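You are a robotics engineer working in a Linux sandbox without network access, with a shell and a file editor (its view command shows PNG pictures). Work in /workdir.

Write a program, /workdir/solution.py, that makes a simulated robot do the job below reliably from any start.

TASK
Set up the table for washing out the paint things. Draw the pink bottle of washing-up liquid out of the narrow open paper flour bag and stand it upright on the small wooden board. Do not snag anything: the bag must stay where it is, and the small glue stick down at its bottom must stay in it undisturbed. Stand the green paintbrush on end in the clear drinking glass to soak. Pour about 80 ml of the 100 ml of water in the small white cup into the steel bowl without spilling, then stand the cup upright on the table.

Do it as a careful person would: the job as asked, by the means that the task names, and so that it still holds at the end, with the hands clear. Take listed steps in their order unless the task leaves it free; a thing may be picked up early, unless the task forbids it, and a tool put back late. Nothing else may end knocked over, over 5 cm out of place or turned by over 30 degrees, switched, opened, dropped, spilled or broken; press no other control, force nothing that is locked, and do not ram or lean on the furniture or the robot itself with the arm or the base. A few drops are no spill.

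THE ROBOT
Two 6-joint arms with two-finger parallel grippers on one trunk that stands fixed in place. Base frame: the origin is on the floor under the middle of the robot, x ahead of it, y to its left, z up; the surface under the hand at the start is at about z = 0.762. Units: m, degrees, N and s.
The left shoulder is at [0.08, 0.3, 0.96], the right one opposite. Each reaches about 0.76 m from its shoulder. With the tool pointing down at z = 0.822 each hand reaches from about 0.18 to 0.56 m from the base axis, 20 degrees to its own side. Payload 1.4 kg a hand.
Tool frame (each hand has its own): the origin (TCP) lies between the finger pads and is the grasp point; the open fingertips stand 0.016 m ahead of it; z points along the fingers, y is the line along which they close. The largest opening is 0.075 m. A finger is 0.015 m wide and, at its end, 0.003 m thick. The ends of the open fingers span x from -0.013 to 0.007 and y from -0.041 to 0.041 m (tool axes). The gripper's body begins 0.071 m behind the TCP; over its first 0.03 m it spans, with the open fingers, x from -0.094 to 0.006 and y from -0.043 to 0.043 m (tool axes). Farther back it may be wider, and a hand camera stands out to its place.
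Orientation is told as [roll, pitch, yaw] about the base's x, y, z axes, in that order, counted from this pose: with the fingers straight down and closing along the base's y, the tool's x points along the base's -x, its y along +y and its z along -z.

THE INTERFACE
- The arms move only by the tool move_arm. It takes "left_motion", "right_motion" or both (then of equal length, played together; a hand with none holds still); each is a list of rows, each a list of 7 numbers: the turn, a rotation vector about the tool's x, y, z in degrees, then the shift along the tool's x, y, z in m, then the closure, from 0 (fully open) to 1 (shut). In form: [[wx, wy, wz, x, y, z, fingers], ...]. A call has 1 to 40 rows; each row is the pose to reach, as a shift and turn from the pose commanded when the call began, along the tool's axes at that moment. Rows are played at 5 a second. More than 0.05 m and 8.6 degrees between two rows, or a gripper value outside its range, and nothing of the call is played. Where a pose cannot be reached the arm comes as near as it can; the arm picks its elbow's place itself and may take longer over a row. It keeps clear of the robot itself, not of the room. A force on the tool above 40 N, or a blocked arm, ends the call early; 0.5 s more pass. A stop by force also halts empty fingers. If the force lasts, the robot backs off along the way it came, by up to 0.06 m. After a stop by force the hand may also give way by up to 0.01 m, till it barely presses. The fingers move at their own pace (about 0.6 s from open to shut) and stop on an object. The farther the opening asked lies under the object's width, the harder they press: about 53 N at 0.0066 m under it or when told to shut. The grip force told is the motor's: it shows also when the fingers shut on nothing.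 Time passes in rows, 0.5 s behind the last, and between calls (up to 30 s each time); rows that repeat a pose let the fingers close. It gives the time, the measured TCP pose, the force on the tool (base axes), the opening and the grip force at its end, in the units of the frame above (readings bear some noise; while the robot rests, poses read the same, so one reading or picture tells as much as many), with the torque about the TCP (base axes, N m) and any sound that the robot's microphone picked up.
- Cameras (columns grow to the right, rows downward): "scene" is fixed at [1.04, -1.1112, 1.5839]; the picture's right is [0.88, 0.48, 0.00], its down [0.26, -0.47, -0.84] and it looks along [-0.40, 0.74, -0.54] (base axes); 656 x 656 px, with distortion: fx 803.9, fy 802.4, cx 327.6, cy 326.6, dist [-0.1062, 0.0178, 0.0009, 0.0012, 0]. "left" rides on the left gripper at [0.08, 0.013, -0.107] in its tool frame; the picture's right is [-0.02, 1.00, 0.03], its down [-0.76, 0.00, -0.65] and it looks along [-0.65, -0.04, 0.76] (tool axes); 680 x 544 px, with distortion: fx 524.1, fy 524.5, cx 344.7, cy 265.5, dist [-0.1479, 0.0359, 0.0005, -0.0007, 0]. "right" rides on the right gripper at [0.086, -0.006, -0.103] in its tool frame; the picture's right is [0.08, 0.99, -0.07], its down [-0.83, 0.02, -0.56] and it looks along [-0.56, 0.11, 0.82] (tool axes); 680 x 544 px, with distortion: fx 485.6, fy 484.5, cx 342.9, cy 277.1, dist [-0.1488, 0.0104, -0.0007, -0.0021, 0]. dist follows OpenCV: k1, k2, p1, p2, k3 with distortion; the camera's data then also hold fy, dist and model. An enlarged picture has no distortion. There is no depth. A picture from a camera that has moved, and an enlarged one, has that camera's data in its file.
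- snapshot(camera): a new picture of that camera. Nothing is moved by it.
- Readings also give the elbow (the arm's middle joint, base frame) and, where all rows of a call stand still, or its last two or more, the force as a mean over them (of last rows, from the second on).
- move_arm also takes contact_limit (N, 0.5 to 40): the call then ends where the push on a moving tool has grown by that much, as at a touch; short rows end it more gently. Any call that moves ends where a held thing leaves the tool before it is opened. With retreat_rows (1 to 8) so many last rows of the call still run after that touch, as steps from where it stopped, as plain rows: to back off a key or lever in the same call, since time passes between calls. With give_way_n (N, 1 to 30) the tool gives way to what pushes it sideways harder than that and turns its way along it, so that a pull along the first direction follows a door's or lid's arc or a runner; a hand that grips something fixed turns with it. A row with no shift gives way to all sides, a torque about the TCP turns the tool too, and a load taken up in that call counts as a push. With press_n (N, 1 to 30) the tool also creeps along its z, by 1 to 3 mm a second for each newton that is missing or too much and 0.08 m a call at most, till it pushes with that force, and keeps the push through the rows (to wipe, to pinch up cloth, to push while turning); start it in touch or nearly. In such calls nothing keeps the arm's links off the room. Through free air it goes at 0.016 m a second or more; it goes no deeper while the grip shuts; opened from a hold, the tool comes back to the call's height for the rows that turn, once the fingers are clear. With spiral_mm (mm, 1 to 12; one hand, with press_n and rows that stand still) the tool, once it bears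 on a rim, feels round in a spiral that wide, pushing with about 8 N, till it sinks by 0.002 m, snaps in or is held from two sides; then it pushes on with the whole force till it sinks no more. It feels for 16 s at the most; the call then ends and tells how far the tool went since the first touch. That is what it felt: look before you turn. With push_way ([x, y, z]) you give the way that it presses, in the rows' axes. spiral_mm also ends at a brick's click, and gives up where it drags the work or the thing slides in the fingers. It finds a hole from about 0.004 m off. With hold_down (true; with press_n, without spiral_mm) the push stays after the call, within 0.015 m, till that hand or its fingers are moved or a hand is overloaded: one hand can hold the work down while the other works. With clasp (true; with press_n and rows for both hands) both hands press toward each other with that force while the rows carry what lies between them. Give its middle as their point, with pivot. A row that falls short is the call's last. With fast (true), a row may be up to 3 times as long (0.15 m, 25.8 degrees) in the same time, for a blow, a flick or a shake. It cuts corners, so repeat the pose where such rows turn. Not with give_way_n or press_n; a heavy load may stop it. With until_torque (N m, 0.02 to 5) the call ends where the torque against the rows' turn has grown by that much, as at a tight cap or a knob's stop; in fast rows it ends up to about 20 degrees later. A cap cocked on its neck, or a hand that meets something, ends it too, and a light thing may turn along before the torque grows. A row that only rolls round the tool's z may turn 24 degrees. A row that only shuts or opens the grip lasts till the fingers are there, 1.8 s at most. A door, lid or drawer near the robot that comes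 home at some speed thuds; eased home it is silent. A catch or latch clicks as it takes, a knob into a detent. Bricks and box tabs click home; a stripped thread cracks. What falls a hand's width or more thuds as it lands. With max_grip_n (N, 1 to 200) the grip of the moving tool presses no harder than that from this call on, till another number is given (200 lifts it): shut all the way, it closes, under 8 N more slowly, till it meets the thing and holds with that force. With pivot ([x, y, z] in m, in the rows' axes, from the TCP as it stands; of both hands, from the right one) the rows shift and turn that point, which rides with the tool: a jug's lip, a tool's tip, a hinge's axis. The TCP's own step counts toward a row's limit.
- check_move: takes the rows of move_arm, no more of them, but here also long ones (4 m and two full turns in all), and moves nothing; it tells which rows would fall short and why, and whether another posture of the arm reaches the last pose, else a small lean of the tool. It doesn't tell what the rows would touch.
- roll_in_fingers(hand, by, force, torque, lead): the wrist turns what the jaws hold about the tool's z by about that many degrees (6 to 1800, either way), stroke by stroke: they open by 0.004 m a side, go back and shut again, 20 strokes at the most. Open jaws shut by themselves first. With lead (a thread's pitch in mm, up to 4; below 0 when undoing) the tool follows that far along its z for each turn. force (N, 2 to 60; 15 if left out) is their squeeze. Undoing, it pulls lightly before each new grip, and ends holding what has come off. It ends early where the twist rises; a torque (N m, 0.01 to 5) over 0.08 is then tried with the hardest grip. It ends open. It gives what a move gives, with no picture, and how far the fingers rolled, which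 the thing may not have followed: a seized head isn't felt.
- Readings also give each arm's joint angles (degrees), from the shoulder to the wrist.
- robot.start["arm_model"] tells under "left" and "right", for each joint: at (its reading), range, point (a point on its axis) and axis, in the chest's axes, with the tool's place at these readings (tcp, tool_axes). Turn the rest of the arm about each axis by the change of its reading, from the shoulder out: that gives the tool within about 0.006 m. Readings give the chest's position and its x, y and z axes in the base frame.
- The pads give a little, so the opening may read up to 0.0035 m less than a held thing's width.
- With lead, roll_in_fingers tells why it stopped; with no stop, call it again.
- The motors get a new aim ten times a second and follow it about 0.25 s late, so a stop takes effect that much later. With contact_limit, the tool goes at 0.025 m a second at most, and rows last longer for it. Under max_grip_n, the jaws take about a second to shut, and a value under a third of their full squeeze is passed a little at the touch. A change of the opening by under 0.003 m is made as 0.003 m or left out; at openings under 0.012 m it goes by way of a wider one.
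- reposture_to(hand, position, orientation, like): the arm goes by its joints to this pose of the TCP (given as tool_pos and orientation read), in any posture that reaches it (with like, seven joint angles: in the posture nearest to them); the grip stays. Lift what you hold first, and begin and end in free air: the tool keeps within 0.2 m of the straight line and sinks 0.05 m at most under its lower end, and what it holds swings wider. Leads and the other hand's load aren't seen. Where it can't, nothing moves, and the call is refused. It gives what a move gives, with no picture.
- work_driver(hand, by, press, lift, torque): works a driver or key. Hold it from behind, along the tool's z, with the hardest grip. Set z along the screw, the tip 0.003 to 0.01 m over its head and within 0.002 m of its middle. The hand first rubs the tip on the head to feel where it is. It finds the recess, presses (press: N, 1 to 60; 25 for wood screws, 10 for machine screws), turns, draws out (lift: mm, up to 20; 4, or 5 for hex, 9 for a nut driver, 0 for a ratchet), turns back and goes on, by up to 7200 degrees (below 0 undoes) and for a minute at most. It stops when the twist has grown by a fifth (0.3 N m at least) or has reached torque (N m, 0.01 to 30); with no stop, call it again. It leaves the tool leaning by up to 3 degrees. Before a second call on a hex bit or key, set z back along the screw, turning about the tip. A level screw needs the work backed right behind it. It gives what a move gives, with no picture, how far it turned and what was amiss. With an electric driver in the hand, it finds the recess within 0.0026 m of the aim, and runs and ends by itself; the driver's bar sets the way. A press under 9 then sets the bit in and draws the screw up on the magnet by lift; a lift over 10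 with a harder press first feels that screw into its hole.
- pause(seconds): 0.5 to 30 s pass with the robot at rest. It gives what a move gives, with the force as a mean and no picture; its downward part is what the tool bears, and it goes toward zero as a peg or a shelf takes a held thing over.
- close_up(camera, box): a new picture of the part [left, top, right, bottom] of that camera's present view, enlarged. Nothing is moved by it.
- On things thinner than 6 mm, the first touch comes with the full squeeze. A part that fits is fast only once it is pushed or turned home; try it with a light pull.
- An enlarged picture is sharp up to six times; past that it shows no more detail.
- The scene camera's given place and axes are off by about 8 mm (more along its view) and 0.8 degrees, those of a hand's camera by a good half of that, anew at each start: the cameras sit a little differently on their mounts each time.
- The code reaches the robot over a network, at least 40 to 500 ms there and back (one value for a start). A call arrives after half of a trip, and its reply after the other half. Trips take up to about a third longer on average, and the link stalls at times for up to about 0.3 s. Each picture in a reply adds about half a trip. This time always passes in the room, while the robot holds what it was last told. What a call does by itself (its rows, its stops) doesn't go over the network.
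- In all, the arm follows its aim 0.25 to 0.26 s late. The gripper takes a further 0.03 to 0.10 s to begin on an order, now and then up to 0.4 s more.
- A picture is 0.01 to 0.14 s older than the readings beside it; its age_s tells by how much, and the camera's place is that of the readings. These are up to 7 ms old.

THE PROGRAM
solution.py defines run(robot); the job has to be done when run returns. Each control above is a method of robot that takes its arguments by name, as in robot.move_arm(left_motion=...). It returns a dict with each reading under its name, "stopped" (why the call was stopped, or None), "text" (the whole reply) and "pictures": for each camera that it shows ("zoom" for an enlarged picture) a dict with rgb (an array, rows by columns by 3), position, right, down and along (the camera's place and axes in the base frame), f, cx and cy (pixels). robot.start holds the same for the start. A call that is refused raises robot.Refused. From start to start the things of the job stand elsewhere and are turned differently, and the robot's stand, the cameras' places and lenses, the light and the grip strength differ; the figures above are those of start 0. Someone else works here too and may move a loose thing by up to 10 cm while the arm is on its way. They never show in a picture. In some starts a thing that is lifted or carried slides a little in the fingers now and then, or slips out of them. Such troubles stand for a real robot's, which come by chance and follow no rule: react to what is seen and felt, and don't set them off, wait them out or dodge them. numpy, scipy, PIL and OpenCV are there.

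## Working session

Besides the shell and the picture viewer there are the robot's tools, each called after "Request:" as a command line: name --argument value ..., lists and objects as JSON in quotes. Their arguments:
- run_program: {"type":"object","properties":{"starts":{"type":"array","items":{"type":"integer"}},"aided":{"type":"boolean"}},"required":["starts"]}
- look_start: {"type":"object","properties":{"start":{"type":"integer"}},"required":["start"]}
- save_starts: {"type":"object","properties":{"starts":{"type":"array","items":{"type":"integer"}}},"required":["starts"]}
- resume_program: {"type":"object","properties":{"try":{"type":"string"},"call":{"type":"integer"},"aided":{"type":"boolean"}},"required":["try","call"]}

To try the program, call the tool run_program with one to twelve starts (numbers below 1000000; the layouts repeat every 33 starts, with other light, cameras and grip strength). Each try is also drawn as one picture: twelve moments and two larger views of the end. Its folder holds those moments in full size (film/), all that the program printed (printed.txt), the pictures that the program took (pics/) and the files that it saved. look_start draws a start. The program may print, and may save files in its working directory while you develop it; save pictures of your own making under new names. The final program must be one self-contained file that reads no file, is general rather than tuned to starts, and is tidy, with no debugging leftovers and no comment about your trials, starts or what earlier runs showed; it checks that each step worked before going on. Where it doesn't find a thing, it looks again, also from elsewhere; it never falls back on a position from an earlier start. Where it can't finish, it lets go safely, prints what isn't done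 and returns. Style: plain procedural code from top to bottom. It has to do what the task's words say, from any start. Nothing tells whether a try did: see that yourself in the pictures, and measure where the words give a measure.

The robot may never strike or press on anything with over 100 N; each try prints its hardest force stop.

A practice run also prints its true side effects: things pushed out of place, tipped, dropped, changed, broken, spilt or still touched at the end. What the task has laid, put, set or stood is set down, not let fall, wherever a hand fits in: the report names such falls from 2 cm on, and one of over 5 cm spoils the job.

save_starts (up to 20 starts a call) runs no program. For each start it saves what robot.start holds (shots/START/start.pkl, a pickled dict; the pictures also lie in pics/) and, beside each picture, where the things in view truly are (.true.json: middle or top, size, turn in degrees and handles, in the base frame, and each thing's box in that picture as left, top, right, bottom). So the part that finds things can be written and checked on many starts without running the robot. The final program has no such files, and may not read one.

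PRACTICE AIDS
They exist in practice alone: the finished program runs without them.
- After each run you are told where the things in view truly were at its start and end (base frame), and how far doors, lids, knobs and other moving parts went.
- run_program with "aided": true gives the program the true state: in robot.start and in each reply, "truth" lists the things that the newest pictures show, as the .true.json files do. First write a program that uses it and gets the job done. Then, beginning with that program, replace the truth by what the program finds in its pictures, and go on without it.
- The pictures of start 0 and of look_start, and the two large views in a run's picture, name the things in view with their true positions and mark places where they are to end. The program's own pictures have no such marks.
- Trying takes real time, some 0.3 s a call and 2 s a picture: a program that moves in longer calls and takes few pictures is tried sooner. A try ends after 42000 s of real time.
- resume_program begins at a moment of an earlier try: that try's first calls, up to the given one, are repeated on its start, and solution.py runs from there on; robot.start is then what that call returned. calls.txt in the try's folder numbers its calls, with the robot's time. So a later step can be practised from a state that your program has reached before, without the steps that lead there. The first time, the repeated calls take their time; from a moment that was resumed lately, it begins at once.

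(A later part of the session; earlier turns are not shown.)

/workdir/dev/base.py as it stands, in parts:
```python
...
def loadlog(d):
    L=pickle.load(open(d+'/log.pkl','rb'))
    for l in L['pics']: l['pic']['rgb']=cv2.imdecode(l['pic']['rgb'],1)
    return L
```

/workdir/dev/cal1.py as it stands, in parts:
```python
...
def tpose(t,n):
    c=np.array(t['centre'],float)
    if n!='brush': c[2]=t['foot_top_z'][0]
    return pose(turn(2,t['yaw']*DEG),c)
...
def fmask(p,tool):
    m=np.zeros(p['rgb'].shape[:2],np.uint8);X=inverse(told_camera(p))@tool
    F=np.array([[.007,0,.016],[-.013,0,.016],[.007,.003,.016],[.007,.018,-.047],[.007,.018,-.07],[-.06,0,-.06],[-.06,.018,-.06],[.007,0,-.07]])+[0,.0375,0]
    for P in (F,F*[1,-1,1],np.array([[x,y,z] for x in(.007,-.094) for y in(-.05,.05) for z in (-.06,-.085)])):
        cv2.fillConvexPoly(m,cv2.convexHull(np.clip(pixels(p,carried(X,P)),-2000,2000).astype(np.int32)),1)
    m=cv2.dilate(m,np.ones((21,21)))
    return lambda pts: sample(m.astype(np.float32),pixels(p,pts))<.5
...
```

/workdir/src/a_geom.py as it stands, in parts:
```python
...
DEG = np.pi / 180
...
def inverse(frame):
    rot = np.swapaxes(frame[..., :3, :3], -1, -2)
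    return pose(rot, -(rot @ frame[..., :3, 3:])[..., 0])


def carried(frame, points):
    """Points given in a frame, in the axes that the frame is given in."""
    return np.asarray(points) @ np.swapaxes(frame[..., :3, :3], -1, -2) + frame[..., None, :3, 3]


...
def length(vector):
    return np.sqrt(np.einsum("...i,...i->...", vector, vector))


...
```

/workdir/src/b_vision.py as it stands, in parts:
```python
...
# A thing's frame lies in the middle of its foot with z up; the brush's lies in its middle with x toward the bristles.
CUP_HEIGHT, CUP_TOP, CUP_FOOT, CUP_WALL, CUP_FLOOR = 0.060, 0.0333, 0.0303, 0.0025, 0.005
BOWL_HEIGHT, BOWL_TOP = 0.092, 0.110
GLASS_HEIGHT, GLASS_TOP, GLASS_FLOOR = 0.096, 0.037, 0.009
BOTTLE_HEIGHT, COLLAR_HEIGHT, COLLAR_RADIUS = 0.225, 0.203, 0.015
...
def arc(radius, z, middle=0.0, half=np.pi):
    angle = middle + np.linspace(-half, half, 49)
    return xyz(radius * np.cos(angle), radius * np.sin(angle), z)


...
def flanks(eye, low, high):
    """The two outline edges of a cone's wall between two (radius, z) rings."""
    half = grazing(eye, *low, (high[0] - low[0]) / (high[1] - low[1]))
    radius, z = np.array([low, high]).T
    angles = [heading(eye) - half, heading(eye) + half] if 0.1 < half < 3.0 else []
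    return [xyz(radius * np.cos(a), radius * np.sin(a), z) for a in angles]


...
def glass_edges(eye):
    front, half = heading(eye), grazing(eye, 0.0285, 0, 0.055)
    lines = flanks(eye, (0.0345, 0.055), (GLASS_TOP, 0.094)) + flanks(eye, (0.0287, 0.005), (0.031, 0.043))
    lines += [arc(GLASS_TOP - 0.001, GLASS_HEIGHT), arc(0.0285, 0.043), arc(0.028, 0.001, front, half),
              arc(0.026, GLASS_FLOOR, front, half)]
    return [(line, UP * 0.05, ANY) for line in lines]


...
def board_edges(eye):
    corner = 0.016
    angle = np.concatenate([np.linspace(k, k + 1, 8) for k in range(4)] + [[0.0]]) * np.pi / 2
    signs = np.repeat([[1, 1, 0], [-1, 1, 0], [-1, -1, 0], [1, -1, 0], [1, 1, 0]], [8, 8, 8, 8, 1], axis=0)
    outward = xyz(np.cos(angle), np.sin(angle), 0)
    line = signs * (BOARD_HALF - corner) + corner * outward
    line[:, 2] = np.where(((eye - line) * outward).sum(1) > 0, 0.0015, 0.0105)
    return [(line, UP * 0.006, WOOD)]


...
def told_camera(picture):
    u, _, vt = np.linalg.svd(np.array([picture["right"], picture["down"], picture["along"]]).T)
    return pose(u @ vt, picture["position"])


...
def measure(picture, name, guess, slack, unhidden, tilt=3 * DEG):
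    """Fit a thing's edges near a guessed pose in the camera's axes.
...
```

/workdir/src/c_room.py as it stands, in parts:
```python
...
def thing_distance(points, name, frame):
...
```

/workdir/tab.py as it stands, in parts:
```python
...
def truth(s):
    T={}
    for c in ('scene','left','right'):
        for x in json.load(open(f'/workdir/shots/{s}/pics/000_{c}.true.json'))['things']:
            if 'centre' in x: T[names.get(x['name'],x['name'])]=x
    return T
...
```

```bash
cd /workdir && cat src/c_room.py src/e_move.py
```

```text
# ---------------------------------------------------------------- what may be run into

PLATFORM = (pose(at=[0.04, 0, 0.845]), np.array([0.118, 0.452, 0.028]))
MAST = (pose(at=[-0.03, 0, 0.87]), 0.035, 1.0)
BOWL_WALL = np.array([[0.0, 0.0], [0.05, 0.0], [0.09, 0.04], [BOWL_TOP, BOWL_HEIGHT]])

# Balls (x, y, z, radius) that cover the upper arm, the forearm and the wrist, by the number of the link's frame.
LINK_BALLS = {
    1: [[0, 0, 0.09, 0.036], [0, 0, 0.15, 0.036], [0, 0, 0.21, 0.036]],
    2: [[-0.02, 0, 0.01, 0.06], [-0.04, 0, 0.07, 0.04], [-0.03, 0, 0.12, 0.036], [-0.015, 0, 0.18, 0.036]],
    3: [[0, -0.015, 0, 0.04], [0, 0.015, 0, 0.04], [-0.04, 0, 0.035, 0.034], [-0.07, 0, 0.074, 0.04]]}


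def hand_balls(arm):
    """Balls that cover the gripper and its camera, in the tool's frame."""
    half = arm["gap"] / 2
    finger = [[0.005, 0.001, 0.014, 0.002], [-0.011, 0.001, 0.014, 0.002], [0.004, 0.002, 0.0, 0.003],
              [0.003, 0.003, -0.014, 0.004], [-0.024, 0.003, -0.012, 0.004], [0.001, 0.006, -0.03, 0.007],
              [-0.036, 0.006, -0.034, 0.007], [-0.001, 0.009, -0.046, 0.01], [-0.001, 0.009, -0.063, 0.011],
              [-0.03, 0.008, -0.058, 0.013], [-0.058, 0.008, -0.058, 0.012], [-0.086, 0.007, -0.063, 0.01]]
    balls = [[x, s * (half + y), z, r] for x, y, z, r in finger for s in (-1, 1)]
    balls += [[x, y, -0.074, 0.014] for x in (-0.005, -0.044, -0.082) for y in (-0.032, 0, 0.032)]
    balls += [[-0.044, 0, z, 0.034] for z in (-0.105, -0.135, -0.165)] + [[-0.08, 0, -0.098, 0.02]]
    camera = carried(arm["mount"], [[0, 0, -0.016]])[0]
    balls += [[*(camera + t * ([-0.015, 0, -0.13] - camera)), 0.009] for t in (0.3, 0.55, 0.8)]
    return np.array(balls + [[*camera, 0.019]])


def thing_balls(name):
    """Balls that cover a thing which is carried, in its own frame."""
    if name == "brush":
        return np.array([[x, 0, 0, 0.008] for x in np.linspace(-0.094, 0.094, 11)])
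    if name == "bottle":
        return np.array([[x, 0, z, 0.027] for x in (-0.014, 0.014) for z in (0.022, 0.06, 0.1, 0.14)])
    return np.array([[(r - 0.003) * np.cos(a), (r - 0.003) * np.sin(a), z, 0.004] for a in np.arange(8) * np.pi / 4
                     for r, z in ((CUP_FOOT, 0.003), (CUP_TOP, CUP_HEIGHT - 0.003))])


def arm_balls(w, hand, q):
    """Middles and radii of the balls that cover an arm, for one posture or a stack of them."""
    frames = arm_frames(hand, q)
    parts = [(frames[k], np.array(balls)) for k, balls in LINK_BALLS.items()] + [(frames[-1], hand_balls(w[hand]))]
    return (np.concatenate([carried(frame, balls[:, :3]) for frame, balls in parts], -2),
            np.concatenate([balls[:, 3] for _, balls in parts]))


def line_distance(points, a, b):
    along = np.clip(((points - a) * (b - a)).sum(-1) / ((b - a) ** 2).sum(-1), 0, 1)
    return length(points - a - along[..., None] * (b - a))


def box_distance(points, frame, half):
    over = abs((points - frame[:3, 3]) @ frame[:3, :3]) - half
    return length(np.maximum(over, 0)) + np.minimum(over.max(-1), 0)


def drum_distance(points, frame, radius, height):
    local = (points - frame[:3, 3]) @ frame[:3, :3]
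    out, up = length(local[..., :2]) - radius, abs(local[..., 2] - height / 2) - height / 2
    return np.hypot(np.maximum(out, 0), np.maximum(up, 0)) + np.minimum(np.maximum(out, up), 0)


def thing_distance(points, name, frame):
    if name == "bowl":
        local = points - frame[:3, 3]
        flat = np.stack([length(local[..., :2]), local[..., 2]], -1)
        return np.min([line_distance(flat, a, b) for a, b in zip(BOWL_WALL, BOWL_WALL[1:])], 0)
    if name == "bottle":
        return np.minimum(drum_distance(points, frame, 0.038, 0.16), drum_distance(points, frame, 0.018, BOTTLE_HEIGHT))
    if name in ("cup", "glass"):
        return drum_distance(points, frame, *((CUP_TOP, CUP_HEIGHT) if name == "cup" else (GLASS_TOP, GLASS_HEIGHT)))
    if name == "brush":
        return box_distance(points, frame, [BRUSH_HALF, 0.008, 0.008])
    half = BOARD_HALF if name == "board" else BAG_HALF
    return box_distance(points, shifted(frame, UP * half[2]), half)


def room_distance(w, points, skip=()):
    """Distance from points to the nearest thing on the table or fixed part of the robot."""
    gaps = [box_distance(points, *PLATFORM), drum_distance(points, *MAST)]
    gaps += [thing_distance(points, name, frame) for name, frame in standing_things(w).items() if name not in skip]
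    return np.min(gaps, 0)


def clearance(w, hand, q, skip=(), load=None):
    """Free room around an arm and its load (name, pose in the tool). The table's level is well known, so it counts less."""
    points, radii = arm_balls(w, hand, np.nan_to_num(q))
    if load:
        balls = thing_balls(load[0])
        points = np.concatenate([points, carried(tool_at(hand, np.nan_to_num(q)) @ load[1], balls[:, :3])], -2)
        radii = np.r_[radii, balls[:, 3]]
    gap = np.minimum(room_distance(w, points, skip), points[..., 2] - table_height(w) + 0.014)
    other = other_hand(hand)
    frames = arm_frames(other, w[other]["q"])
    corners = [frame[:3, 3] for frame in frames[1:5] + [frames[-1], frames[-1] @ w[other]["mount"]]]
    for a, b in zip(corners, corners[1:]):
        gap = np.minimum(gap, line_distance(points, a, b) - 0.09)
    elbow = arm_frames(hand, np.nan_to_num(q))[2][..., None, :3, 3]
    own = line_distance(points, shoulder(hand) - 0.05 * UP, elbow) - 0.055
    gap = np.where(np.arange(len(radii)) < len(LINK_BALLS[1] + LINK_BALLS[2]), gap, np.minimum(gap, own))
    return np.where(joint_room(q) > 0, (gap - radii).min(-1), -1.0)


def other_hand(hand):
    return "left" if hand == "right" else "right"


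# ---------------------------------------------------------------- moving

STIFFNESS = np.array([80.0, 80, 80, 10, 10, 10])
FRICTION = np.array([0.25, 0.7, 0.6, 0.3, 0.25, 0.35]) * DEG
WIDEST_GAP = 0.075


def take_readings(w, reply):
    for hand in SIDE:
        arm = w[hand]
        rot = Rotation.from_euler("xyz", reply[hand + "_orientation"], degrees=True).as_matrix() @ turn(1, np.pi)
        arm["told"] = pose(rot, reply[hand + "_tool_pos"])
        arm["read"] = np.delete(reply[hand + "_joint angles"], 2) * DEG
        arm["gap"] = reply[hand + "_finger_gap"]
    refresh_arms(w)


def tool_of(w, hand):
    return tool_at(hand, w[hand]["q"])


def send(w, hand, orders, **options):
    """Play joint orders, one to a row. Raises RuntimeError if the arm is stopped on the way."""
    arm = w[hand]
    fine = [arm["order"]]
    for order in orders:
        step = difference(tool_at(hand, fine[-1]), tool_at(hand, order))
        parts = int(max(length(step[:3]) / 0.047, length(step[3:]) / (8.2 * DEG))) + 1
        fine.extend(np.linspace(fine[-1], order, parts + 1)[1:])
    for first in range(1, len(fine), 40):
        part = np.array(fine[first:first + 40])
        steps = inverse(tool_at(hand, arm["order"])) @ tool_at(hand, part)
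        rows = np.c_[to_vector(steps[:, :3, :3]) / DEG, steps[:, :3, 3], np.full(len(part), arm["closure"])]
        reply = w["robot"].move_arm(**{hand + "_motion": rows.tolist()}, **options)
        take_readings(w, reply)
        arm["order"] = part[-1]
        log_move(w, hand, reply, len(part))  #DBG
        if reply["stopped"] or "out of reach" in reply["text"]:
            arm["order"], arm["goal"] = arm["read"], arm["q"]
            return False
    return True


def orders_for(w, hand, path, ways, weights):
    """What the motors must be told so that the soft arm truly takes these postures under its load."""
    arm = w[hand]
    sag = np.asarray(weights)[..., None] * levers(hand, path, arm["hook"]) / STIFFNESS
    drag = np.where(ways > 0, arm["drag"][1], np.where(ways < 0, arm["drag"][0], 0))
    return np.clip(path - joint_error(w, hand, path) - sag + drag, JOINT_LOW - DEG, JOINT_HIGH + DEG)


def follow(w, hand, path, pace=1.0, weight=None):
    """Move along a path of postures, easing in and out. With weight, the load borne changes to that on the way."""
    arm = w[hand]
    path = np.vstack([arm["goal"], path])
    tools = tool_at(hand, path)
    steps = difference(tools[:-1], tools[1:])
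    cost = np.max([length(steps[:, :3]) / 0.04, length(steps[:, 3:]) / (7 * DEG),
                   abs(np.diff(path, axis=0)).max(1) / (10 * DEG)], 0) / pace
    run = np.r_[0, np.cumsum(cost + 1e-6)]
    weights = [arm["weight"], arm["weight"] if weight is None else weight]
    calls = int(run[-1] / 27) + 1
    for call in range(calls):
        rows = max(int(np.ceil(min(1.5 * run[-1] / calls, run[-1] / calls + 4))), 1 if weight is None else 3)
        speed = np.minimum(np.minimum(np.arange(rows) + 1, rows - np.arange(rows)), 5)
        at = (call + np.r_[0, np.cumsum(speed), speed.sum()] / speed.sum()) * run[-1] / calls
        postures = np.array([np.interp(at, run, column) for column in path.T]).T
        ways = []
        for change in np.diff(postures, axis=0):
            arm["way"] = np.where((abs(change) > 1e-5) & (np.ptp(postures, axis=0) > 0.15 * DEG), np.sign(change), arm["way"])
            ways.append(arm["way"])
        borne = np.interp(at[1:], run[[0, -1]], weights)
        arm["goal"], arm["weight"] = postures[-1], borne[-1]
        if not send(w, hand, orders_for(w, hand, postures[1:], np.array(ways), borne)):
            return False
    return True


def settle(w, hand, within=0.0015, tries=3):
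    """Work off what friction has left between the arm and its goal, and learn that friction."""
    arm = w[hand]
    for _ in range(tries):
        off = difference(tool_of(w, hand), tool_at(hand, arm["goal"]))
        if length(off[:3]) < within and length(off[3:]) < within / 0.1:
            return
        short = np.clip(arm["goal"] - arm["q"], -1.5 * DEG, 1.5 * DEG)
        for k in np.flatnonzero(abs(short) > 0.09 * DEG):
            arm["drag"][int(arm["way"][k] > 0), k] += short[k]
            arm["way"][k] = np.sign(short[k])
        arm["drag"] = np.clip(arm["drag"], -3 * FRICTION, 3 * FRICTION)
        send(w, hand, [orders_for(w, hand, arm["goal"], arm["way"], arm["weight"])] * 2)


def straight(start, end, count=12):
    """Poses on the straight way between two poses, or between two stacks of them."""
    share = np.linspace(0, 1, count)[:, None]
    return nudged(start[..., None, :, :], share * difference(start, end)[..., None, :])


def go_straight(w, hand, tool, pace=1.0, weight=None):
    path = joints_for(hand, straight(tool_at(hand, w[hand]["goal"]), tool))[1:]
    return joint_room(path).min() > -DEG and follow(w, hand, path, pace, weight)


def levelled(hand, path, held):
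    """The postures, with the tool turned about its own point so that what it holds is upright."""
    tools = tool_at(hand, path)
    axis = (tools @ held)[..., :3, 2]
    fix = unit(np.cross(axis, UP)) * np.arccos(np.clip(axis[..., 2:], -1, 1))
    return joints_for(hand, pose(from_vector(fix) @ tools[..., :3, :3], tools[..., :3, 3]))


def find_route(w, hand, start, goal, load=None):
    """A path of postures that keeps clear of everything and keeps a bottle or cup upright; None if there is none."""
    t = np.linspace(0, 1, 31)[:, None]
    ends = np.minimum(clearance(w, hand, np.array([start, goal]), load=load), 0.04)
    wanted = np.minimum(0.04, np.minimum(ends[0] + 0.15 * t[:, 0], ends[1] + 0.15 * (1 - t[:, 0]))) - 0.002
    best = (np.inf, None)
    for spread, count in ((0.0, 1), (0.5, 30), (1.0, 50), (1.0, 50), (1.7, 80)):
        bends = spread * DEG * (w["dice"].normal(size=(2, count, 1, 6)) * [15, 20, 25, 25, 20, 20] - [0, 20, 10, 0, 0, 0])
        paths = start + t * (goal - start) + 3 * t * (1 - t) * ((1 - t) * bends[0] + t * bends[1])
        paths[:, 1:-1] = np.clip(paths[:, 1:-1], JOINT_LOW + 0.5 * DEG, JOINT_HIGH - 0.5 * DEG)
        if load and load[0] != "brush":
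            paths[:, 1:-1] = levelled(hand, paths[:, 1:-1], load[1])
        room = clearance(w, hand, paths[:, 1:-1], load=load)
        jumps = np.nan_to_num(abs(np.diff(paths, axis=1)).max(-1), nan=9.0)
        lacking = np.maximum(wanted[1:-1] - room, 0).max(1)
        safe = (room > np.minimum(wanted[1:-1] - 0.004, 0.012)).all(1) & (jumps.max(1) < 25 * DEG)
        cost = np.where(safe, jumps.sum(1) + 100 * lacking, np.inf)
        if cost.min() < best[0]:
            best = (cost.min(), paths[cost.argmin()])
            if lacking[cost.argmin()] < 0.004:
                break
    return best[1]


def travel(w, hand, goal, pace=1.0):
    path = find_route(w, hand, w[hand]["goal"], goal, load_of(w, hand))
    return path is not None and follow(w, hand, path[1:], pace)


def set_fingers(w, hand, closure, force=200):
    w[hand]["closure"] = closure
    send(w, hand, [w[hand]["order"]] * 2, max_grip_n=force)
```

```bash
cd /workdir && for f in dev/dbg.py dev/exp3.py dev/base.py dev/t3.py tab.py mont.py; do echo "#### $f"; cat $f; done
```

```text
#### dev/dbg.py

import pickle as _pk, time as _time
_OUT=[];_LOG=[];_MOV=[]
_NM={"washing-up liquid":'bottle',"breakfast board":'board',"paintbrush":'brush',"glass":'glass',"paint cup":'cup',"steel bowl":'bowl',"bag of flour":'bag'}
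np.set_printoptions(precision=4,suppress=True,linewidth=200)
def log(*a):
    _OUT.append(' '.join(('%.4f'%x if isinstance(x,float) else str(x)) for x in a));open('log.txt','w').write('\n'.join(_OUT)+'\n')
def log_move(w,hand,reply,n):
    a=w[hand];w['time']=reply['time']
    _MOV.append(dict(hand=hand,t=reply['time'],n=n,order=a['order'].copy(),read=a['read'].copy(),goal=a['goal'].copy(),q=a['q'].copy(),way=a['way'].copy(),weight=a['weight'],hook=np.array(a['hook']),gap=a['gap'],force=reply[hand+'_force']))
    odd=[l for l in reply['text'].split('\n') if not l.startswith(('left_','right_','chest','time')) and 'joints allow' not in l]
    if odd: log('  !!',reply['time'],odd)
def truths(r): return {_NM[t['name']]:t for t in r.get('truth') or [] if 'centre' in t and t['name'] in _NM}
def log_pic(w,cam,r,tag=''):
    p=dict(list(r['pictures'].values())[0]);p['rgb']=cv2.imencode('.png',p['rgb'])[1]
    _LOG.append(dict(cam=cam,tag=tag,pic=p,truth=truths(r),t=w.get('time',0),arms={h:{k:np.array(w[h][k]) for k in('read','told','gap','weight','way','hook')} for h in SIDE}))
def log_save(): _pk.dump(dict(pics=_LOG,moves=_MOV),open('log.pkl','wb'))
def tpose(t,n):
    c=np.array(t['centre'],float)
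    if n!='brush': c[2]=t['foot_top_z'][0]
    return pose(turn(2,t['yaw']*DEG),c)
#### dev/exp3.py
def standing_things(w): return w['things']
def table_height(w): return w['table']
def joint_error(w,hand,q): return 0*q
def load_of(w,hand): return None
def refresh_arms(w):
    for h in SIDE: w[h]['q']=w[h]['read']
def run(robot):
    w=dict(robot=robot,dice=np.random.default_rng(int(robot.start['pictures']['left']['f']*10)))
    T=truths(robot.start);w['things']={n:tpose(t,n) for n,t in T.items()};w['table']=T['bowl']['foot_top_z'][0]
    for h in SIDE: w[h]=dict(closure=0.,weight=0.,hook=np.zeros(3),way=np.zeros(6),drag=np.array([-FRICTION,FRICTION]))
    take_readings(w,robot.start)
    for h in SIDE:
        a=w[h];a['order']=a['goal']=a['read'];a['mount']=inverse(a['told'])@told_camera(robot.start['pictures'][h])
    park=np.array([-35,-10,85,50,90,0])*DEG
    for h in SIDE: go_straight(w,h,shifted(tool_of(w,h),.09*UP))
    travel(w,'right',park)
    for h in SIDE:
        p=robot.start['pictures'][h];a=w[h]
        q=w['dice'].uniform([-30,-10,25,-70,30,-115],[70,90,140,85,150,115],(40000,6))*DEG
        cam=inverse(tool_at(h,q)@a['mount']);n=0
        for name in ('cup','bowl','glass','board','brush','bottle'):
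            c=carried(w['things'][name],[SHAPES[name][1]]);X=carried(cam,c)[:,0];uv=pixels(p,X);m=.7*SHAPES[name][2]/np.maximum(X[:,2],.01)*p['f']
            ok=(X[:,2]>.12)&(length(X)<.55)&(uv[:,1]>m)&(((uv[:,1]<230-m*.3)&(uv[:,0]>m)&(uv[:,0]<680-m))|((abs(uv[:,0]-340)<110-m*.5)&(uv[:,1]<430-m)))
            eye=inverse(cam)[:,:3,3];ray=c+(eye-c)[:,None]*np.linspace(.05,.9,12)[:,None]
            n=n+(ok&(thing_distance(ray,'bag',w['things']['bag']).min(1)>(0 if name=='bottle' else .02)))
        q=q[n>=2];q=q[clearance(w,h,q)>.04];log(h,len(q))
        pick=[0]
        for i in range(13): pick.append(length((q[:,None]-q[pick])*[1,1.5,1.5,1,1,.5]).min(1).argmax())
        q=list(q[pick])
        while q:
            g=q.pop(int(abs(np.array(q)-a['goal']).max(1).argmin()));t=_time.process_time()
            ok=travel(w,h,g);log(ok,_time.process_time()-t,1000*difference(tool_of(w,h),tool_at(h,g))[:3])
            if ok:
                settle(w,h,tries=2);log('    ',1000*difference(tool_of(w,h),tool_at(h,g))[:3])
                log_pic(w,h,robot.snapshot(camera=h))
        travel(w,h,park)
    log_pic(w,'scene',robot.snapshot(camera='scene'))
    log_save()
#### dev/base.py
import sys;sys.path.insert(0,'/workdir/dev')
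exec(open('/workdir/dev/cal1.py').read().split("if __name__")[0]);exec(open('/workdir/src/c_room.py').read())
np.set_printoptions(precision=2,suppress=True,linewidth=200)
import glob
def loadlog(d):
    L=pickle.load(open(d+'/log.pkl','rb'))
    for l in L['pics']: l['pic']['rgb']=cv2.imdecode(l['pic']['rgb'],1)
    return L
#### dev/t3.py
exec(open('/workdir/dev/shapefit.py').read().split("if __name__")[0])
data={n:[] for n in SHAPES}
def unh(p,l,T,n):
    h=l['cam'];f=fmask(p,l['arms'][h]['told']) if h!='scene' else (lambda x:True);C=told_camera(p)
    def un(x):
        ray=carried(C,x[:,None]*np.linspace(.02,.97,40)[:,None])
        return f(x)&(np.min([thing_distance(ray,k,tpose(T[k],k)).min(1) for k in T if k!=n],0)>(.008 if n!='bottle' else -.02))
    return un
for d in sorted(glob.glob('/workdir/runs/006*')):
    s=int(d.split('start')[1]);T=truth(s%33)
    for l in loadlog(d)['pics'][:-1]:
        p=l['pic']
        for n in ('cup','bowl','glass','bottle','board','brush'):
            g=inverse(told_camera(p))@tpose(T[n],n)
            if length(g[:3,3])>(.5 if n!='bottle' else .6): continue
            m=measure(p,n,g,.04,unh(p,l,T,n))
            if m and m['found']>.55: data[n].append((p,m['pose'],unh(p,l,T,n)))
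def cup(eye,P):
    F,Hh,Wl=P;front,half=heading(eye),grazing(eye,F,0,(CUP_TOP-F)/Hh);middle,top=UP*Hh/2,UP*Hh
    edges=[(line,middle,ANY) for line in flanks(eye,(F,0),(CUP_TOP,Hh))];near,far=(front,half),(front+np.pi,np.pi-half)
    edges.append((arc(F,0,*(near if eye[2]>0 else far)),middle,ANY));edges.append((arc(CUP_TOP,Hh,*(far if eye[2]>Hh else near)),middle,ANY))
    if eye[2]-Hh>.1*length(eye): edges.append((arc(CUP_TOP-Wl,Hh),top,-LIGHT))
    return edges
shapefit('cup',cup,[30.3,60,2.5],data['cup'],[2,2,1],.02,3*DEG,3)
def glass(eye,P):
    front,half=heading(eye),grazing(eye,0.0285,0,0.055)
    lines=flanks(eye,(P[0],.055),(P[1],.094))+flanks(eye,(P[2],.005),(P[3],.043))
    lines+=[arc(P[4],.096),arc(P[5],P[6]),arc(P[7],.001,front,half),arc(P[8],P[9],front,half)]
    return [(line,UP*.05,ANY) for line in lines]
shapefit('glass',glass,[34.5,37,28.7,31,36,28.5,43,28,26,9],data['glass'],[1,1,1,1,1,1,3,1,1,1],.02,3*DEG,4)
def board(eye,P):
    corner=P[0]
    angle=np.concatenate([np.linspace(k,k+1,8) for k in range(4)]+[[0.0]])*np.pi/2
    signs=np.repeat([[1,1,0],[-1,1,0],[-1,-1,0],[1,-1,0],[1,1,0]],[8,8,8,8,1],axis=0);outward=xyz(np.cos(angle),np.sin(angle),0)
    line=signs*(np.array([P[1],.09,0])-corner)+corner*outward;line[:,2]=np.where(((eye-line)*outward).sum(1)>0,P[2],.0105)
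    return [(line,UP*.006,WOOD)]
shapefit('board',board,[16,55,1.5],data['board'],[3,1,1],.02,3*DEG,3)
print({n:len(v) for n,v in data.items()})
#### tab.py
import json,sys,glob
import numpy as np
names={"washing-up liquid":'bottle',"breakfast board":'board',"paintbrush":'brush',"glass":'glass',"paint cup":'cup',"steel bowl":'bowl',"bag of flour":'bag'}
def truth(s):
    T={}
    for c in ('scene','left','right'):
        for x in json.load(open(f'/workdir/shots/{s}/pics/000_{c}.true.json'))['things']:
            if 'centre' in x: T[names.get(x['name'],x['name'])]=x
    return T
ss=sorted(int(p.split('/')[-1]) for p in glob.glob('/workdir/shots/*'))
if __name__=='__main__':
  for s in ss:
    T=truth(s); o=f'{s:3d} '
    for n in ['bottle','board','brush','glass','cup','bowl']:
        if n not in T: o+=f'{n} none'.ljust(24); continue
        c=T[n]['centre']; o+=f"{n[:3]} {c[0]:.2f},{c[1]:5.2f} L{100*np.hypot(c[0]-.06,c[1]-.3)-2:.0f} R{100*np.hypot(c[0]-.06,c[1]+.3)-2:.0f} |"
    print(o, [n for n in T if n not in names.values()], T['cup']['size'] if s>32 else '')
#### mont.py
import sys
from PIL import Image, ImageDraw
def mont(files,out,cols=4,w=490,label=True):
    ims=[Image.open(f).convert('RGB') if isinstance(f,str) else Image.fromarray(f) for f in files]
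    ims=[i.resize((w,round(i.height*w/i.width)),Image.LANCZOS) for i in ims]
    h=max(i.height for i in ims); rows=(len(ims)+cols-1)//cols
    W=Image.new('RGB',(w*min(cols,len(ims)),h*rows))
    for k,i in enumerate(ims):
        if label: ImageDraw.Draw(i).text((3,3),files[k][-32:] if isinstance(files[k],str) else str(k),fill=(0,255,255))
        W.paste(i,(w*(k%cols),h*(k//cols)))
    W.save(out,quality=90)
if __name__=='__main__': mont(sys.argv[3:],'v/m.jpg',int(sys.argv[1]),int(sys.argv[2]))
```

```bash
cd /workdir && for f in dev/cal1.py dev/shapefit.py; do echo "#### $f"; cat $f; done; python3 tab.py; python3 -c "
from tab import *
import json
for s in (0,33,5,38,71):
  T=truth(s); print(s,{k:v['size'] for k,v in T.items()})
print(truth(0))"
```

```text
#### dev/cal1.py
import sys,pickle,time;sys.path.insert(0,'/workdir')
from tab import truth
from mont import mont
exec(open('/workdir/src/a_geom.py').read()+open('/workdir/src/b_vision.py').read())
def tpose(t,n):
    c=np.array(t['centre'],float)
    if n!='brush': c[2]=t['foot_top_z'][0]
    return pose(turn(2,t['yaw']*DEG),c)
def rq(r,h): return np.delete(np.array(r[h+'_joint angles']),2)*DEG
def rtool(r,h): return pose(Rotation.from_euler('xyz',r[h+'_orientation'],degrees=True).as_matrix()@np.diag([-1.,1,-1]),r[h+'_tool_pos'])
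def dbgim(m,txt=''):
    view,at,w=m['dbg'];im=np.clip(view['rgb'],0,255).astype(np.uint8);s=globals().get("DW",330)/im.shape[0];im=cv2.resize(im,None,fx=s,fy=s,interpolation=cv2.INTER_CUBIC)
    for a,k in zip(at,w): cv2.circle(im,tuple(np.round(((a+.5)*s-.5)*8).astype(int)),6,(0,255,255) if k>.5 else (255,0,0),-1,cv2.LINE_AA,3)
    cv2.putText(im,f"{m['found']:.2f} "+txt,(20,14),0,.45,(255,255,0));return im
def fmask(p,tool):
    m=np.zeros(p['rgb'].shape[:2],np.uint8);X=inverse(told_camera(p))@tool
    F=np.array([[.007,0,.016],[-.013,0,.016],[.007,.003,.016],[.007,.018,-.047],[.007,.018,-.07],[-.06,0,-.06],[-.06,.018,-.06],[.007,0,-.07]])+[0,.0375,0]
    for P in (F,F*[1,-1,1],np.array([[x,y,z] for x in(.007,-.094) for y in(-.05,.05) for z in (-.06,-.085)])):
        cv2.fillConvexPoly(m,cv2.convexHull(np.clip(pixels(p,carried(X,P)),-2000,2000).astype(np.int32)),1)
    m=cv2.dilate(m,np.ones((21,21)))
    return lambda pts: sample(m.astype(np.float32),pixels(p,pts))<.5
if __name__=='__main__':
    ims=[];out=[]
    for d in sys.argv[1:]:
        s=int(d.split('start')[1]);T=truth(s%33)
        for i,l in enumerate(pickle.load(open(d+'/log.pkl','rb'))):
            p=l['pic'];h=l['cam'];un=fmask(p,rtool(l['r'],h)) if h!='scene' else (lambda x:True)
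            for n in ('cup','bowl','glass','bottle','board','brush'):
                t=time.time();g=inverse(told_camera(p))@tpose(T[n],n);m=measure(p,n,g,.035 if h!='scene' else .025,un)
                if m is None: continue
                ims.append(dbgim(m,f'{s} {i} {time.time()-t:.2f}'));m.pop('dbg')
                out.append(dict(s=s,i=i,h=h,n=n,m=m,cam=told_camera(p),obj=tpose(T[n],n),q=rq(l['r'],h) if h!='scene' else None,tool=rtool(l['r'],h) if h!='scene' else None))
    pickle.dump(out,open('/workdir/v/cal1.pkl','wb'))
    mont(ims[:30],'/workdir/v/m.jpg',6,330)
#### dev/shapefit.py
exec(open('/workdir/dev/base.py').read())
def shapefit(name,make,P,data,sig,pose_sig,tilt,its=4,slack=.012):
    P=np.array(P,float);P0=P.copy();_,mid,rad=SHAPES[name]
    for it in range(its):
        H=np.diag(1/np.array(sig,float)**2);b=H@(P0-P);D=[];F=[]
        for p,g,un in data:
            SHAPES[name]=(lambda e:make(e,P/1000),mid,rad)
            m=measure(p,name,g,slack,un,tilt=tilt)
            if m is None or m['found']<.55: continue
            view,at,wt=m['dbg'];model,frame,normal,miss,J=m['dbg2'];eye=inverse(frame)[:3,3]
            base=edge_points(name,eye)[0];idx=length(model[0][:,None]-base).argmin(1);K=[]
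            for k in range(len(P)):
                Q=P.copy();Q[k]+=1e-3;SHAPES[name]=(lambda e:make(e,Q/1000),mid,rad);x=edge_points(name,eye)[0]
                dx=(x-base)[idx] if x.shape==base.shape else 0*base[idx]
                K.append(((pixels(view,carried(frame,model[0]+dx))-pixels(view,carried(frame,model[0])))*normal).sum(1)/1e-3)
            K=np.array(K).T;W=wt[:,None]/4
            dr=difference(inverse(pose(view['axes']))@g@pose(at=mid),frame@pose(at=mid));pr=np.diag(np.repeat([pose_sig,tilt],3)**-2.)
            A=J.T@(W*J)+pr;B=J.T@(W*K);r=J.T@(W[:,0]*miss)-pr@dr
            H+=K.T@(W*K)-B.T@np.linalg.solve(A,B);b+=K.T@(W[:,0]*miss)-B.T@np.linalg.solve(A,r)
            D.append(1000*(inverse(g)@m['pose'])[:3,3]);F.append([m['found'],np.sqrt((wt*miss**2).sum()/wt.sum())])
        P+=np.linalg.solve(H,b);print(name,len(F),np.mean(F,0),np.mean(D,0),np.std(D,0),P)
    return P
if __name__=='__main__':
    def make(eye,P):
        outer=np.array([[P[0],P[1],.0145],[P[2],P[3],P[4]],[.007,P[5],-.041]])
        inner=np.array([[P[0]-.001,.0375,P[6]],[P[7],.0375,P[8]],[P[9],P[10],-.032]])
        return [(line*[1,s,1],xyz(0.007,s*0.0375,-0.02),ANY) for line in (outer,inner) for s in (-1,1)]
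    data=[]
    for s in range(33):
        d=pickle.load(open(f'/workdir/shots/{s}/start.pkl','rb'))
        for h in SIDE: p=d['pictures'][h];data.append((p,inverse(told_camera(p))@rtool(d,h),lambda x:True))
    shapefit('fingers',make,[6,39.7,7,43.7,-11,54,16,-11,16,-40,37.5],data,[.5,1,.3,1,3,2,.3,1,.3,3,.3],.004,.4*DEG,6)
  0 bot 0.63, 0.03 L61 R63 |boa 0.72, 0.24 L65 R83 |bru 0.44,-0.11 L54 R41 |gla 0.42,-0.30 L68 R34 |cup 0.65,-0.13 L71 R60 |bow 0.79,-0.27 L91 R71 | [] 
  1 bot 0.65,-0.48 L96 R60 |boa 0.64,-0.22 L76 R57 |bru 0.41,-0.37 L74 R33 |gla 0.14,-0.77 L105 R46 |cup 0.58,-0.71 L111 R64 |bow 0.35,-0.83 L114 R58 | [] 
  2 bot 0.53, 0.14 L47 R62 |boa 0.58, 0.30 L50 R77 |bru 0.45, 0.01 L47 R48 |gla 0.67, 0.03 L65 R67 |cup 0.40,-0.37 L73 R33 |bow 0.65,-0.17 L73 R58 | [] 
  3 bot 0.60,-0.43 L89 R53 |boa 0.62,-0.21 L74 R55 |bru 0.41,-0.38 L74 R34 |gla 0.55,-0.57 L97 R53 |cup 0.13,-0.60 L89 R29 |bow 0.31,-0.79 L109 R53 | [] 
  4 bot 0.62, 0.04 L60 R64 |boa 0.67, 0.30 L59 R84 |bru 0.41,-0.15 L55 R36 |gla 0.58,-0.11 L64 R54 |cup 0.40,-0.51 L86 R38 |bow 0.51,-0.33 L75 R43 | [] 
  5 bot 0.69, 0.08 L65 R72 |boa 0.77, 0.28 L69 R90 |bru 0.54,-0.09 L60 R50 |gla 0.50,-0.23 L67 R43 |cup 0.81,-0.18 L87 R75 |bow 0.69,-0.39 L91 R61 | [] 
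  6 bot 0.55, 0.15 L49 R64 |boa 0.58, 0.33 L50 R79 |bru 0.34, 0.04 L37 R42 |gla 0.36,-0.33 L68 R28 |cup 0.69,-0.03 L69 R66 |bow 0.66,-0.27 L81 R58 | [] 
  7 bot 0.60, 0.16 L54 R69 |boa 0.59, 0.37 L51 R83 |bru 0.42,-0.07 L50 R41 |glass none              cup 0.51,-0.28 L71 R43 |bow 0.72,-0.24 L84 R64 | [] 
  8 bot 0.59,-0.01 L59 R58 |boa 0.51, 0.26 L43 R70 |bru 0.46,-0.12 L56 R42 |gla 0.62,-0.15 L70 R56 |cup 0.41,-0.34 L71 R34 |bow 0.64,-0.43 L91 R57 | [] 
  9 bot 0.62, 0.28 L54 R78 |boa 0.61, 0.41 L55 R88 |bru 0.49, 0.11 L45 R58 |gla 0.40,-0.26 L63 R32 |cup 0.65, 0.15 L59 R73 |bow 0.75,-0.10 L78 R69 | [] 
 10 bot 0.62, 0.07 L58 R65 |boa 0.46, 0.28 L38 R68 |bru 0.45, 0.05 L44 R50 |gla 0.67,-0.10 L71 R62 |cup 0.43,-0.30 L69 R36 |bow 0.65,-0.33 L84 R57 | [] 
 11 bot 0.61, 0.22 L53 R74 |boa 0.49, 0.35 L41 R76 |bru 0.44, 0.14 L39 R56 |gla 0.60, 0.06 L57 R63 |cup 0.34,-0.28 L62 R26 |bow 0.70,-0.20 L79 R62 | [] 
 12 bot 0.50,-0.28 L71 R42 |boa 0.51, 0.00 L52 R53 |bru 0.27,-0.30 L61 R19 |gla 0.10,-0.64 L92 R32 |cup 0.51,-0.47 L87 R46 |bow 0.28,-0.52 L83 R29 | [] 
 13 bot 0.58, 0.17 L51 R68 |boa 0.45, 0.29 L37 R69 |bru 0.46, 0.04 L46 R50 |gla 0.76, 0.17 L69 R83 |cup 0.79,-0.33 L94 R71 |bow 0.70,-0.08 L72 R66 | [] 
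 14 bot 0.51, 0.06 L49 R56 |boa 0.46, 0.29 L38 R69 |bru 0.39,-0.04 L46 R40 |gla 0.52,-0.09 L59 R49 |cup 0.34,-0.27 L61 R26 |bow 0.59,-0.34 L81 R51 | [] 
 15 bot 0.58,-0.01 L58 R57 |boa 0.54, 0.20 L47 R67 |bru 0.40,-0.05 L47 R40 |gla 0.65,-0.20 L75 R57 |cup 0.42,-0.35 L72 R34 |bow 0.66,-0.42 L92 R59 | [] 
 16 bot 0.64, 0.14 L58 R71 |boa 0.60, 0.41 L53 R87 |bru 0.56,-0.04 L59 R54 |gla 0.48,-0.25 L68 R40 |cup 0.68,-0.09 L71 R63 |bow 0.69,-0.31 L85 R61 | [] 
 17 bot 0.65, 0.10 L60 R69 |boa 0.66, 0.34 L58 R85 |bru 0.44,-0.08 L51 R42 |gla 0.47,-0.41 L80 R41 |cup 0.76,-0.01 L75 R74 |bow 0.75,-0.24 L86 R68 | [] 
 18 bot 0.77, 0.04 L73 R76 |boa 0.79, 0.27 L71 R90 |bru 0.60, 0.13 L55 R67 |gla 0.39,-0.06 L47 R39 |cup 0.70,-0.18 L78 R63 |bow 0.48,-0.27 L68 R40 | [] 
 19 bot 0.59,-0.02 L60 R58 |boa 0.43, 0.20 L36 R60 |bru 0.52,-0.17 L64 R46 |gla 0.69,-0.10 L73 R65 |cup 0.36,-0.38 L72 R29 |bow 0.63,-0.45 L92 R57 | [] 
 20 bot 0.64, 0.05 L61 R66 |boa 0.70, 0.23 L62 R81 |bru 0.43,-0.12 L54 R39 |gla 0.61,-0.08 L65 R57 |cup 0.40,-0.45 L80 R35 |bow 0.72,-0.37 L92 R64 | [] 
 21 bot 0.68, 0.03 L65 R68 |boa 0.74, 0.32 L66 R90 |bru 0.51,-0.12 L60 R47 |gla 0.44,-0.31 L70 R36 |cup 0.70,-0.18 L78 R63 |bow 0.72,-0.38 L93 R65 | [] 
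 22 bot 0.59, 0.16 L53 R68 |boa 0.60, 0.37 L52 R84 |bru 0.38,-0.09 L49 R36 |gla 0.57,-0.01 L58 R56 |cup 0.44,-0.27 L66 R36 |bow 0.70,-0.25 L83 R62 | [] 
 23 bot 0.61,-0.01 L61 R60 |boa 0.60, 0.13 L55 R67 |bru 0.50,-0.21 L65 R42 |gla 0.41,-0.42 L78 R35 |cup 0.66,-0.18 L75 R59 |bow 0.67,-0.41 L91 R60 | [] 
 24 bot 0.55,-0.04 L58 R54 |boa 0.39, 0.16 L33 R55 |bru 0.35,-0.06 L44 R36 |gla 0.57,-0.21 L70 R50 |cup 0.38,-0.49 L83 R35 |bow 0.63,-0.41 L89 R56 | [] 
 25 bot 0.60, 0.10 L56 R66 |boa 0.71, 0.28 L63 R84 |bru 0.41, 0.03 L43 R46 |gla 0.71, 0.01 L69 R71 |cup 0.33,-0.39 L72 R26 |bow 0.64,-0.33 L84 R56 | [] 
 26 bot 0.69, 0.09 L64 R72 |boa 0.57, 0.30 L49 R77 |bru 0.44, 0.06 L43 R50 |gla 0.73,-0.07 L75 R69 |cup 0.38,-0.35 L71 R30 |bow 0.68,-0.30 L84 R60 | [] 
 27 bot 0.55, 0.10 L51 R61 |boa 0.41, 0.26 L33 R63 |bru 0.44, 0.03 L44 R48 |gla 0.35,-0.25 L60 R27 |cup 0.69, 0.03 L66 R69 |bow 0.65,-0.31 L83 R57 | [] 
 28 bot 0.57, 0.02 L56 R58 |boa 0.42, 0.26 L34 R64 |bru 0.45,-0.25 L65 R37 |gla 0.71,-0.11 L75 R66 |cup 0.41,-0.47 L83 R37 |bow 0.72,-0.35 L91 R64 | [] 
 29 bot 0.64, 0.02 L62 R64 |boa 0.63, 0.20 L56 R73 |bru 0.45,-0.13 L56 R41 |gla 0.75,-0.06 L75 R71 |cup 0.57,-0.43 L87 R50 |bow 0.83,-0.32 L97 R75 | [] 
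 30 bot 0.55, 0.28 L47 R74 |boa 0.41, 0.42 L35 R78 |bru 0.35, 0.08 L35 R46 |gla 0.68, 0.14 L62 R74 |cup 0.42,-0.18 L58 R36 |bow 0.62,-0.12 L68 R57 | [] 
 31 bot 0.61, 0.22 L53 R74 |boa 0.69, 0.39 L61 R91 |bru 0.48, 0.24 L40 R66 |gla 0.51,-0.23 L67 R43 |cup 0.69, 0.07 L65 R71 |bow 0.73,-0.19 L81 R66 | [] 
 32 bot 0.59, 0.01 L58 R59 |boa 0.68, 0.27 L60 R82 |bru 0.36,-0.16 L53 R31 |gla 0.72,-0.07 L74 R68 |cup 0.35,-0.53 L85 R35 |bow 0.70,-0.43 L95 R63 | [] 
 33 bot 0.63, 0.03 L61 R63 |boa 0.72, 0.24 L65 R83 |bru 0.44,-0.11 L54 R41 |gla 0.42,-0.30 L68 R34 |cup 0.65,-0.13 L71 R60 |bow 0.79,-0.27 L91 R71 | [] [0.068, 0.068, 0.06]
 38 bot 0.69, 0.08 L65 R72 |boa 0.77, 0.28 L69 R90 |bru 0.54,-0.09 L60 R50 |gla 0.50,-0.23 L67 R43 |cup 0.81,-0.18 L87 R75 |bow 0.69,-0.39 L91 R61 | [] [0.068, 0.068, 0.06]
 71 bot 0.69, 0.08 L65 R72 |boa 0.77, 0.28 L69 R90 |bru 0.54,-0.09 L60 R50 |gla 0.50,-0.23 L67 R43 |cup 0.81,-0.18 L87 R75 |bow 0.69,-0.39 L91 R61 | [] [0.068, 0.068, 0.06]
0 {'bottle': [0.078, 0.05, 0.225], 'board': [0.11, 0.18, 0.012], 'brush': [0.202, 0.018, 0.013], 'cup': [0.068, 0.068, 0.06], 'bowl': [0.22, 0.22, 0.092], 'glass': [0.077, 0.073, 0.096], 'bag': [0.121, 0.081, 0.188]}
33 {'bottle': [0.078, 0.05, 0.225], 'board': [0.11, 0.18, 0.012], 'brush': [0.202, 0.018, 0.013], 'cup': [0.068, 0.068, 0.06], 'bowl': [0.22, 0.22, 0.092], 'glass': [0.077, 0.073, 0.096], 'bag': [0.121, 0.081, 0.188]}
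5 {'bottle': [0.078, 0.05, 0.225], 'board': [0.11, 0.18, 0.012], 'brush': [0.202, 0.018, 0.013], 'cup': [0.068, 0.068, 0.06], 'bowl': [0.22, 0.22, 0.092], 'glass': [0.077, 0.073, 0.096], 'bag': [0.121, 0.081, 0.188]}
38 {'bottle': [0.078, 0.05, 0.225], 'board': [0.11, 0.18, 0.012], 'brush': [0.202, 0.018, 0.013], 'cup': [0.068, 0.068, 0.06], 'bowl': [0.22, 0.22, 0.092], 'glass': [0.077, 0.073, 0.096], 'bag': [0.121, 0.081, 0.188]}
71 {'bottle': [0.078, 0.05, 0.225], 'board': [0.11, 0.18, 0.012], 'brush': [0.202, 0.018, 0.013], 'cup': [0.068, 0.068, 0.06], 'bowl': [0.22, 0.22, 0.092], 'glass': [0.077, 0.073, 0.096], 'bag': [0.121, 0.081, 0.188]}
{'bottle': {'name': 'washing-up liquid', 'centre': [0.626, 0.025, 0.878], 'size': [0.078, 0.05, 0.225], 'yaw': -85.0, 'tilt': 0, 'foot_top_z': [0.765, 0.99]}, 'board': {'name': 'breakfast board', 'centre': [0.724, 0.238, 0.768], 'size': [0.11, 0.18, 0.012], 'yaw': -26.0, 'tilt': 0, 'foot_top_z': [0.762, 0.774]}, 'brush': {'name': 'paintbrush', 'centre': [0.442, -0.113, 0.769], 'size': [0.202, 0.018, 0.013], 'yaw': -154.0, 'tilt': 0, 'foot_top_z': [0.762, 0.775], 'box': [583, 132, 619, 399]}, 'cup': {'name': 'paint cup', 'centre': [0.652, -0.131, 0.792], 'size': [0.068, 0.068, 0.06], 'yaw': -92.0, 'tilt': 0, 'foot_top_z': [0.762, 0.822], 'box': [433, 476, 441, 514]}, 'bowl': {'name': 'steel bowl', 'centre': [0.794, -0.268, 0.808], 'size': [0.22, 0.22, 0.092], 'yaw': -100.0, 'tilt': 0, 'foot_top_z': [0.762, 0.854], 'box': [320, 533, 374, 563]}, 'glass': {'name': 'glass', 'centre': [0.419, -0.296, 0.81], 'size': [0.077, 0.073, 0.096], 'yaw': 50.0, 'tilt': 0, 'foot_top_z': [0.762, 0.858], 'box': [214, 161, 420, 394]}, 'bag': {'name': 'bag of flour', 'centre': [0.628, 0.01, 0.856], 'size': [0.121, 0.081, 0.188], 'yaw': -85.0, 'tilt': 0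, 'foot_top_z': [0.762, 0.95], 'box': [568, 430, 703, 571]}}
```

View /workdir/start0/pics/000_scene.png

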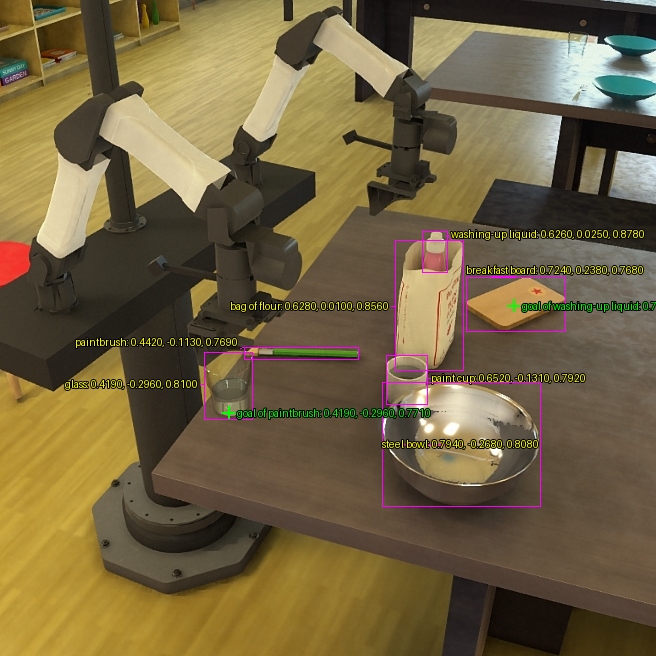

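```bash
cd /workdir && python3 - <<'E'
s=open('src/b_vision.py').read()
s=s.replace("0.060, 0.0333, 0.0303, 0.0025, 0.005","0.060, 0.0338, 0.0305, 0.0033, 0.005")
s=s.replace("0.096, 0.037, 0.009","0.096, 0.0377, 0.009")
s=s.replace("""    lines = flanks(eye, (0.0345, 0.055), (GLASS_TOP, 0.094)) + flanks(eye, (0.0287, 0.005), (0.031, 0.043))
    lines += [arc(GLASS_TOP - 0.001, GLASS_HEIGHT), arc(0.0285, 0.043), arc(0.028, 0.001, front, half),
              arc(0.026, GLASS_FLOOR, front, half)]""","""    lines = flanks(eye, (0.0353, 0.055), (GLASS_TOP, 0.094)) + flanks(eye, (0.0293, 0.005), (0.0315, 0.043))
    lines += [arc(0.0363, GLASS_HEIGHT), arc(0.0285, 0.042), arc(0.0281, 0.001, front, half),
              arc(0.027, GLASS_FLOOR, front, half)]""")
s=s.replace("corner = 0.016","corner = 0.0155")
open('src/b_vision.py','w').write(s)
E
cat > dev/cal2.py <<'E'
exec(open('/workdir/dev/base.py').read())
def unh(p,l,T,n):
    h=l['cam'];f=fmask(p,l['arms'][h]['told']) if h!='scene' else (lambda x:True);C=told_camera(p)
    def un(x):
        ray=carried(C,x[:,None]*np.linspace(.02,.97,40)[:,None])
        return f(x)&(np.min([thing_distance(ray,k,tpose(T[k],k)).min(1) for k in T if k!=n],0)>(.008 if n!='bottle' else -.02))
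    return un
out=[]
for d in sorted(glob.glob('/workdir/runs/006*')):
    s=int(d.split('start')[1]);T=truth(s%33)
    for i,l in enumerate(loadlog(d)['pics']):
        p=l['pic'];h=l['cam']
        for n in ('cup','bowl','glass','bottle','board','brush','fingers'):
            if n=='fingers':
                if h=='scene': continue
                obj=l['arms'][h]['told'];m=measure(p,n,inverse(told_camera(p))@obj,.012,lambda x:True,tilt=.5*DEG)
            else:
                obj=tpose(T[n],n);g=inverse(told_camera(p))@obj
                if h!='scene' and length(g[:3,3])>.75: continue
                m=measure(p,n,g,.045 if h!='scene' else .025,unh(p,l,T,n))
            if m and m['found']>.5:
                m.pop('dbg');m.pop('dbg2');out.append(dict(s=s,i=i,h=h,n=n,m=m,cam=told_camera(p),obj=obj,arm=l['arms'].get(h)))
pickle.dump(out,open('/workdir/v/cal2.pkl','wb'));print(len(out))
E
time python3 dev/cal2.py; python3 -c "
from tab import *
print({(k,tuple(v['size'])) for s in ss for k,v in truth(s).items()})"
```

```text
599
{('bag', (0.121, 0.081, 0.188)), ('board', (0.11, 0.18, 0.012)), ('bowl', (0.22, 0.22, 0.092)), ('brush', (0.202, 0.018, 0.013)), ('bottle', (0.078, 0.05, 0.225)), ('glass', (0.077, 0.073, 0.096)), ('cup', (0.068, 0.068, 0.06))}
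real	0m37.016s
user	0m36.079s
sys	0m2.990s
```

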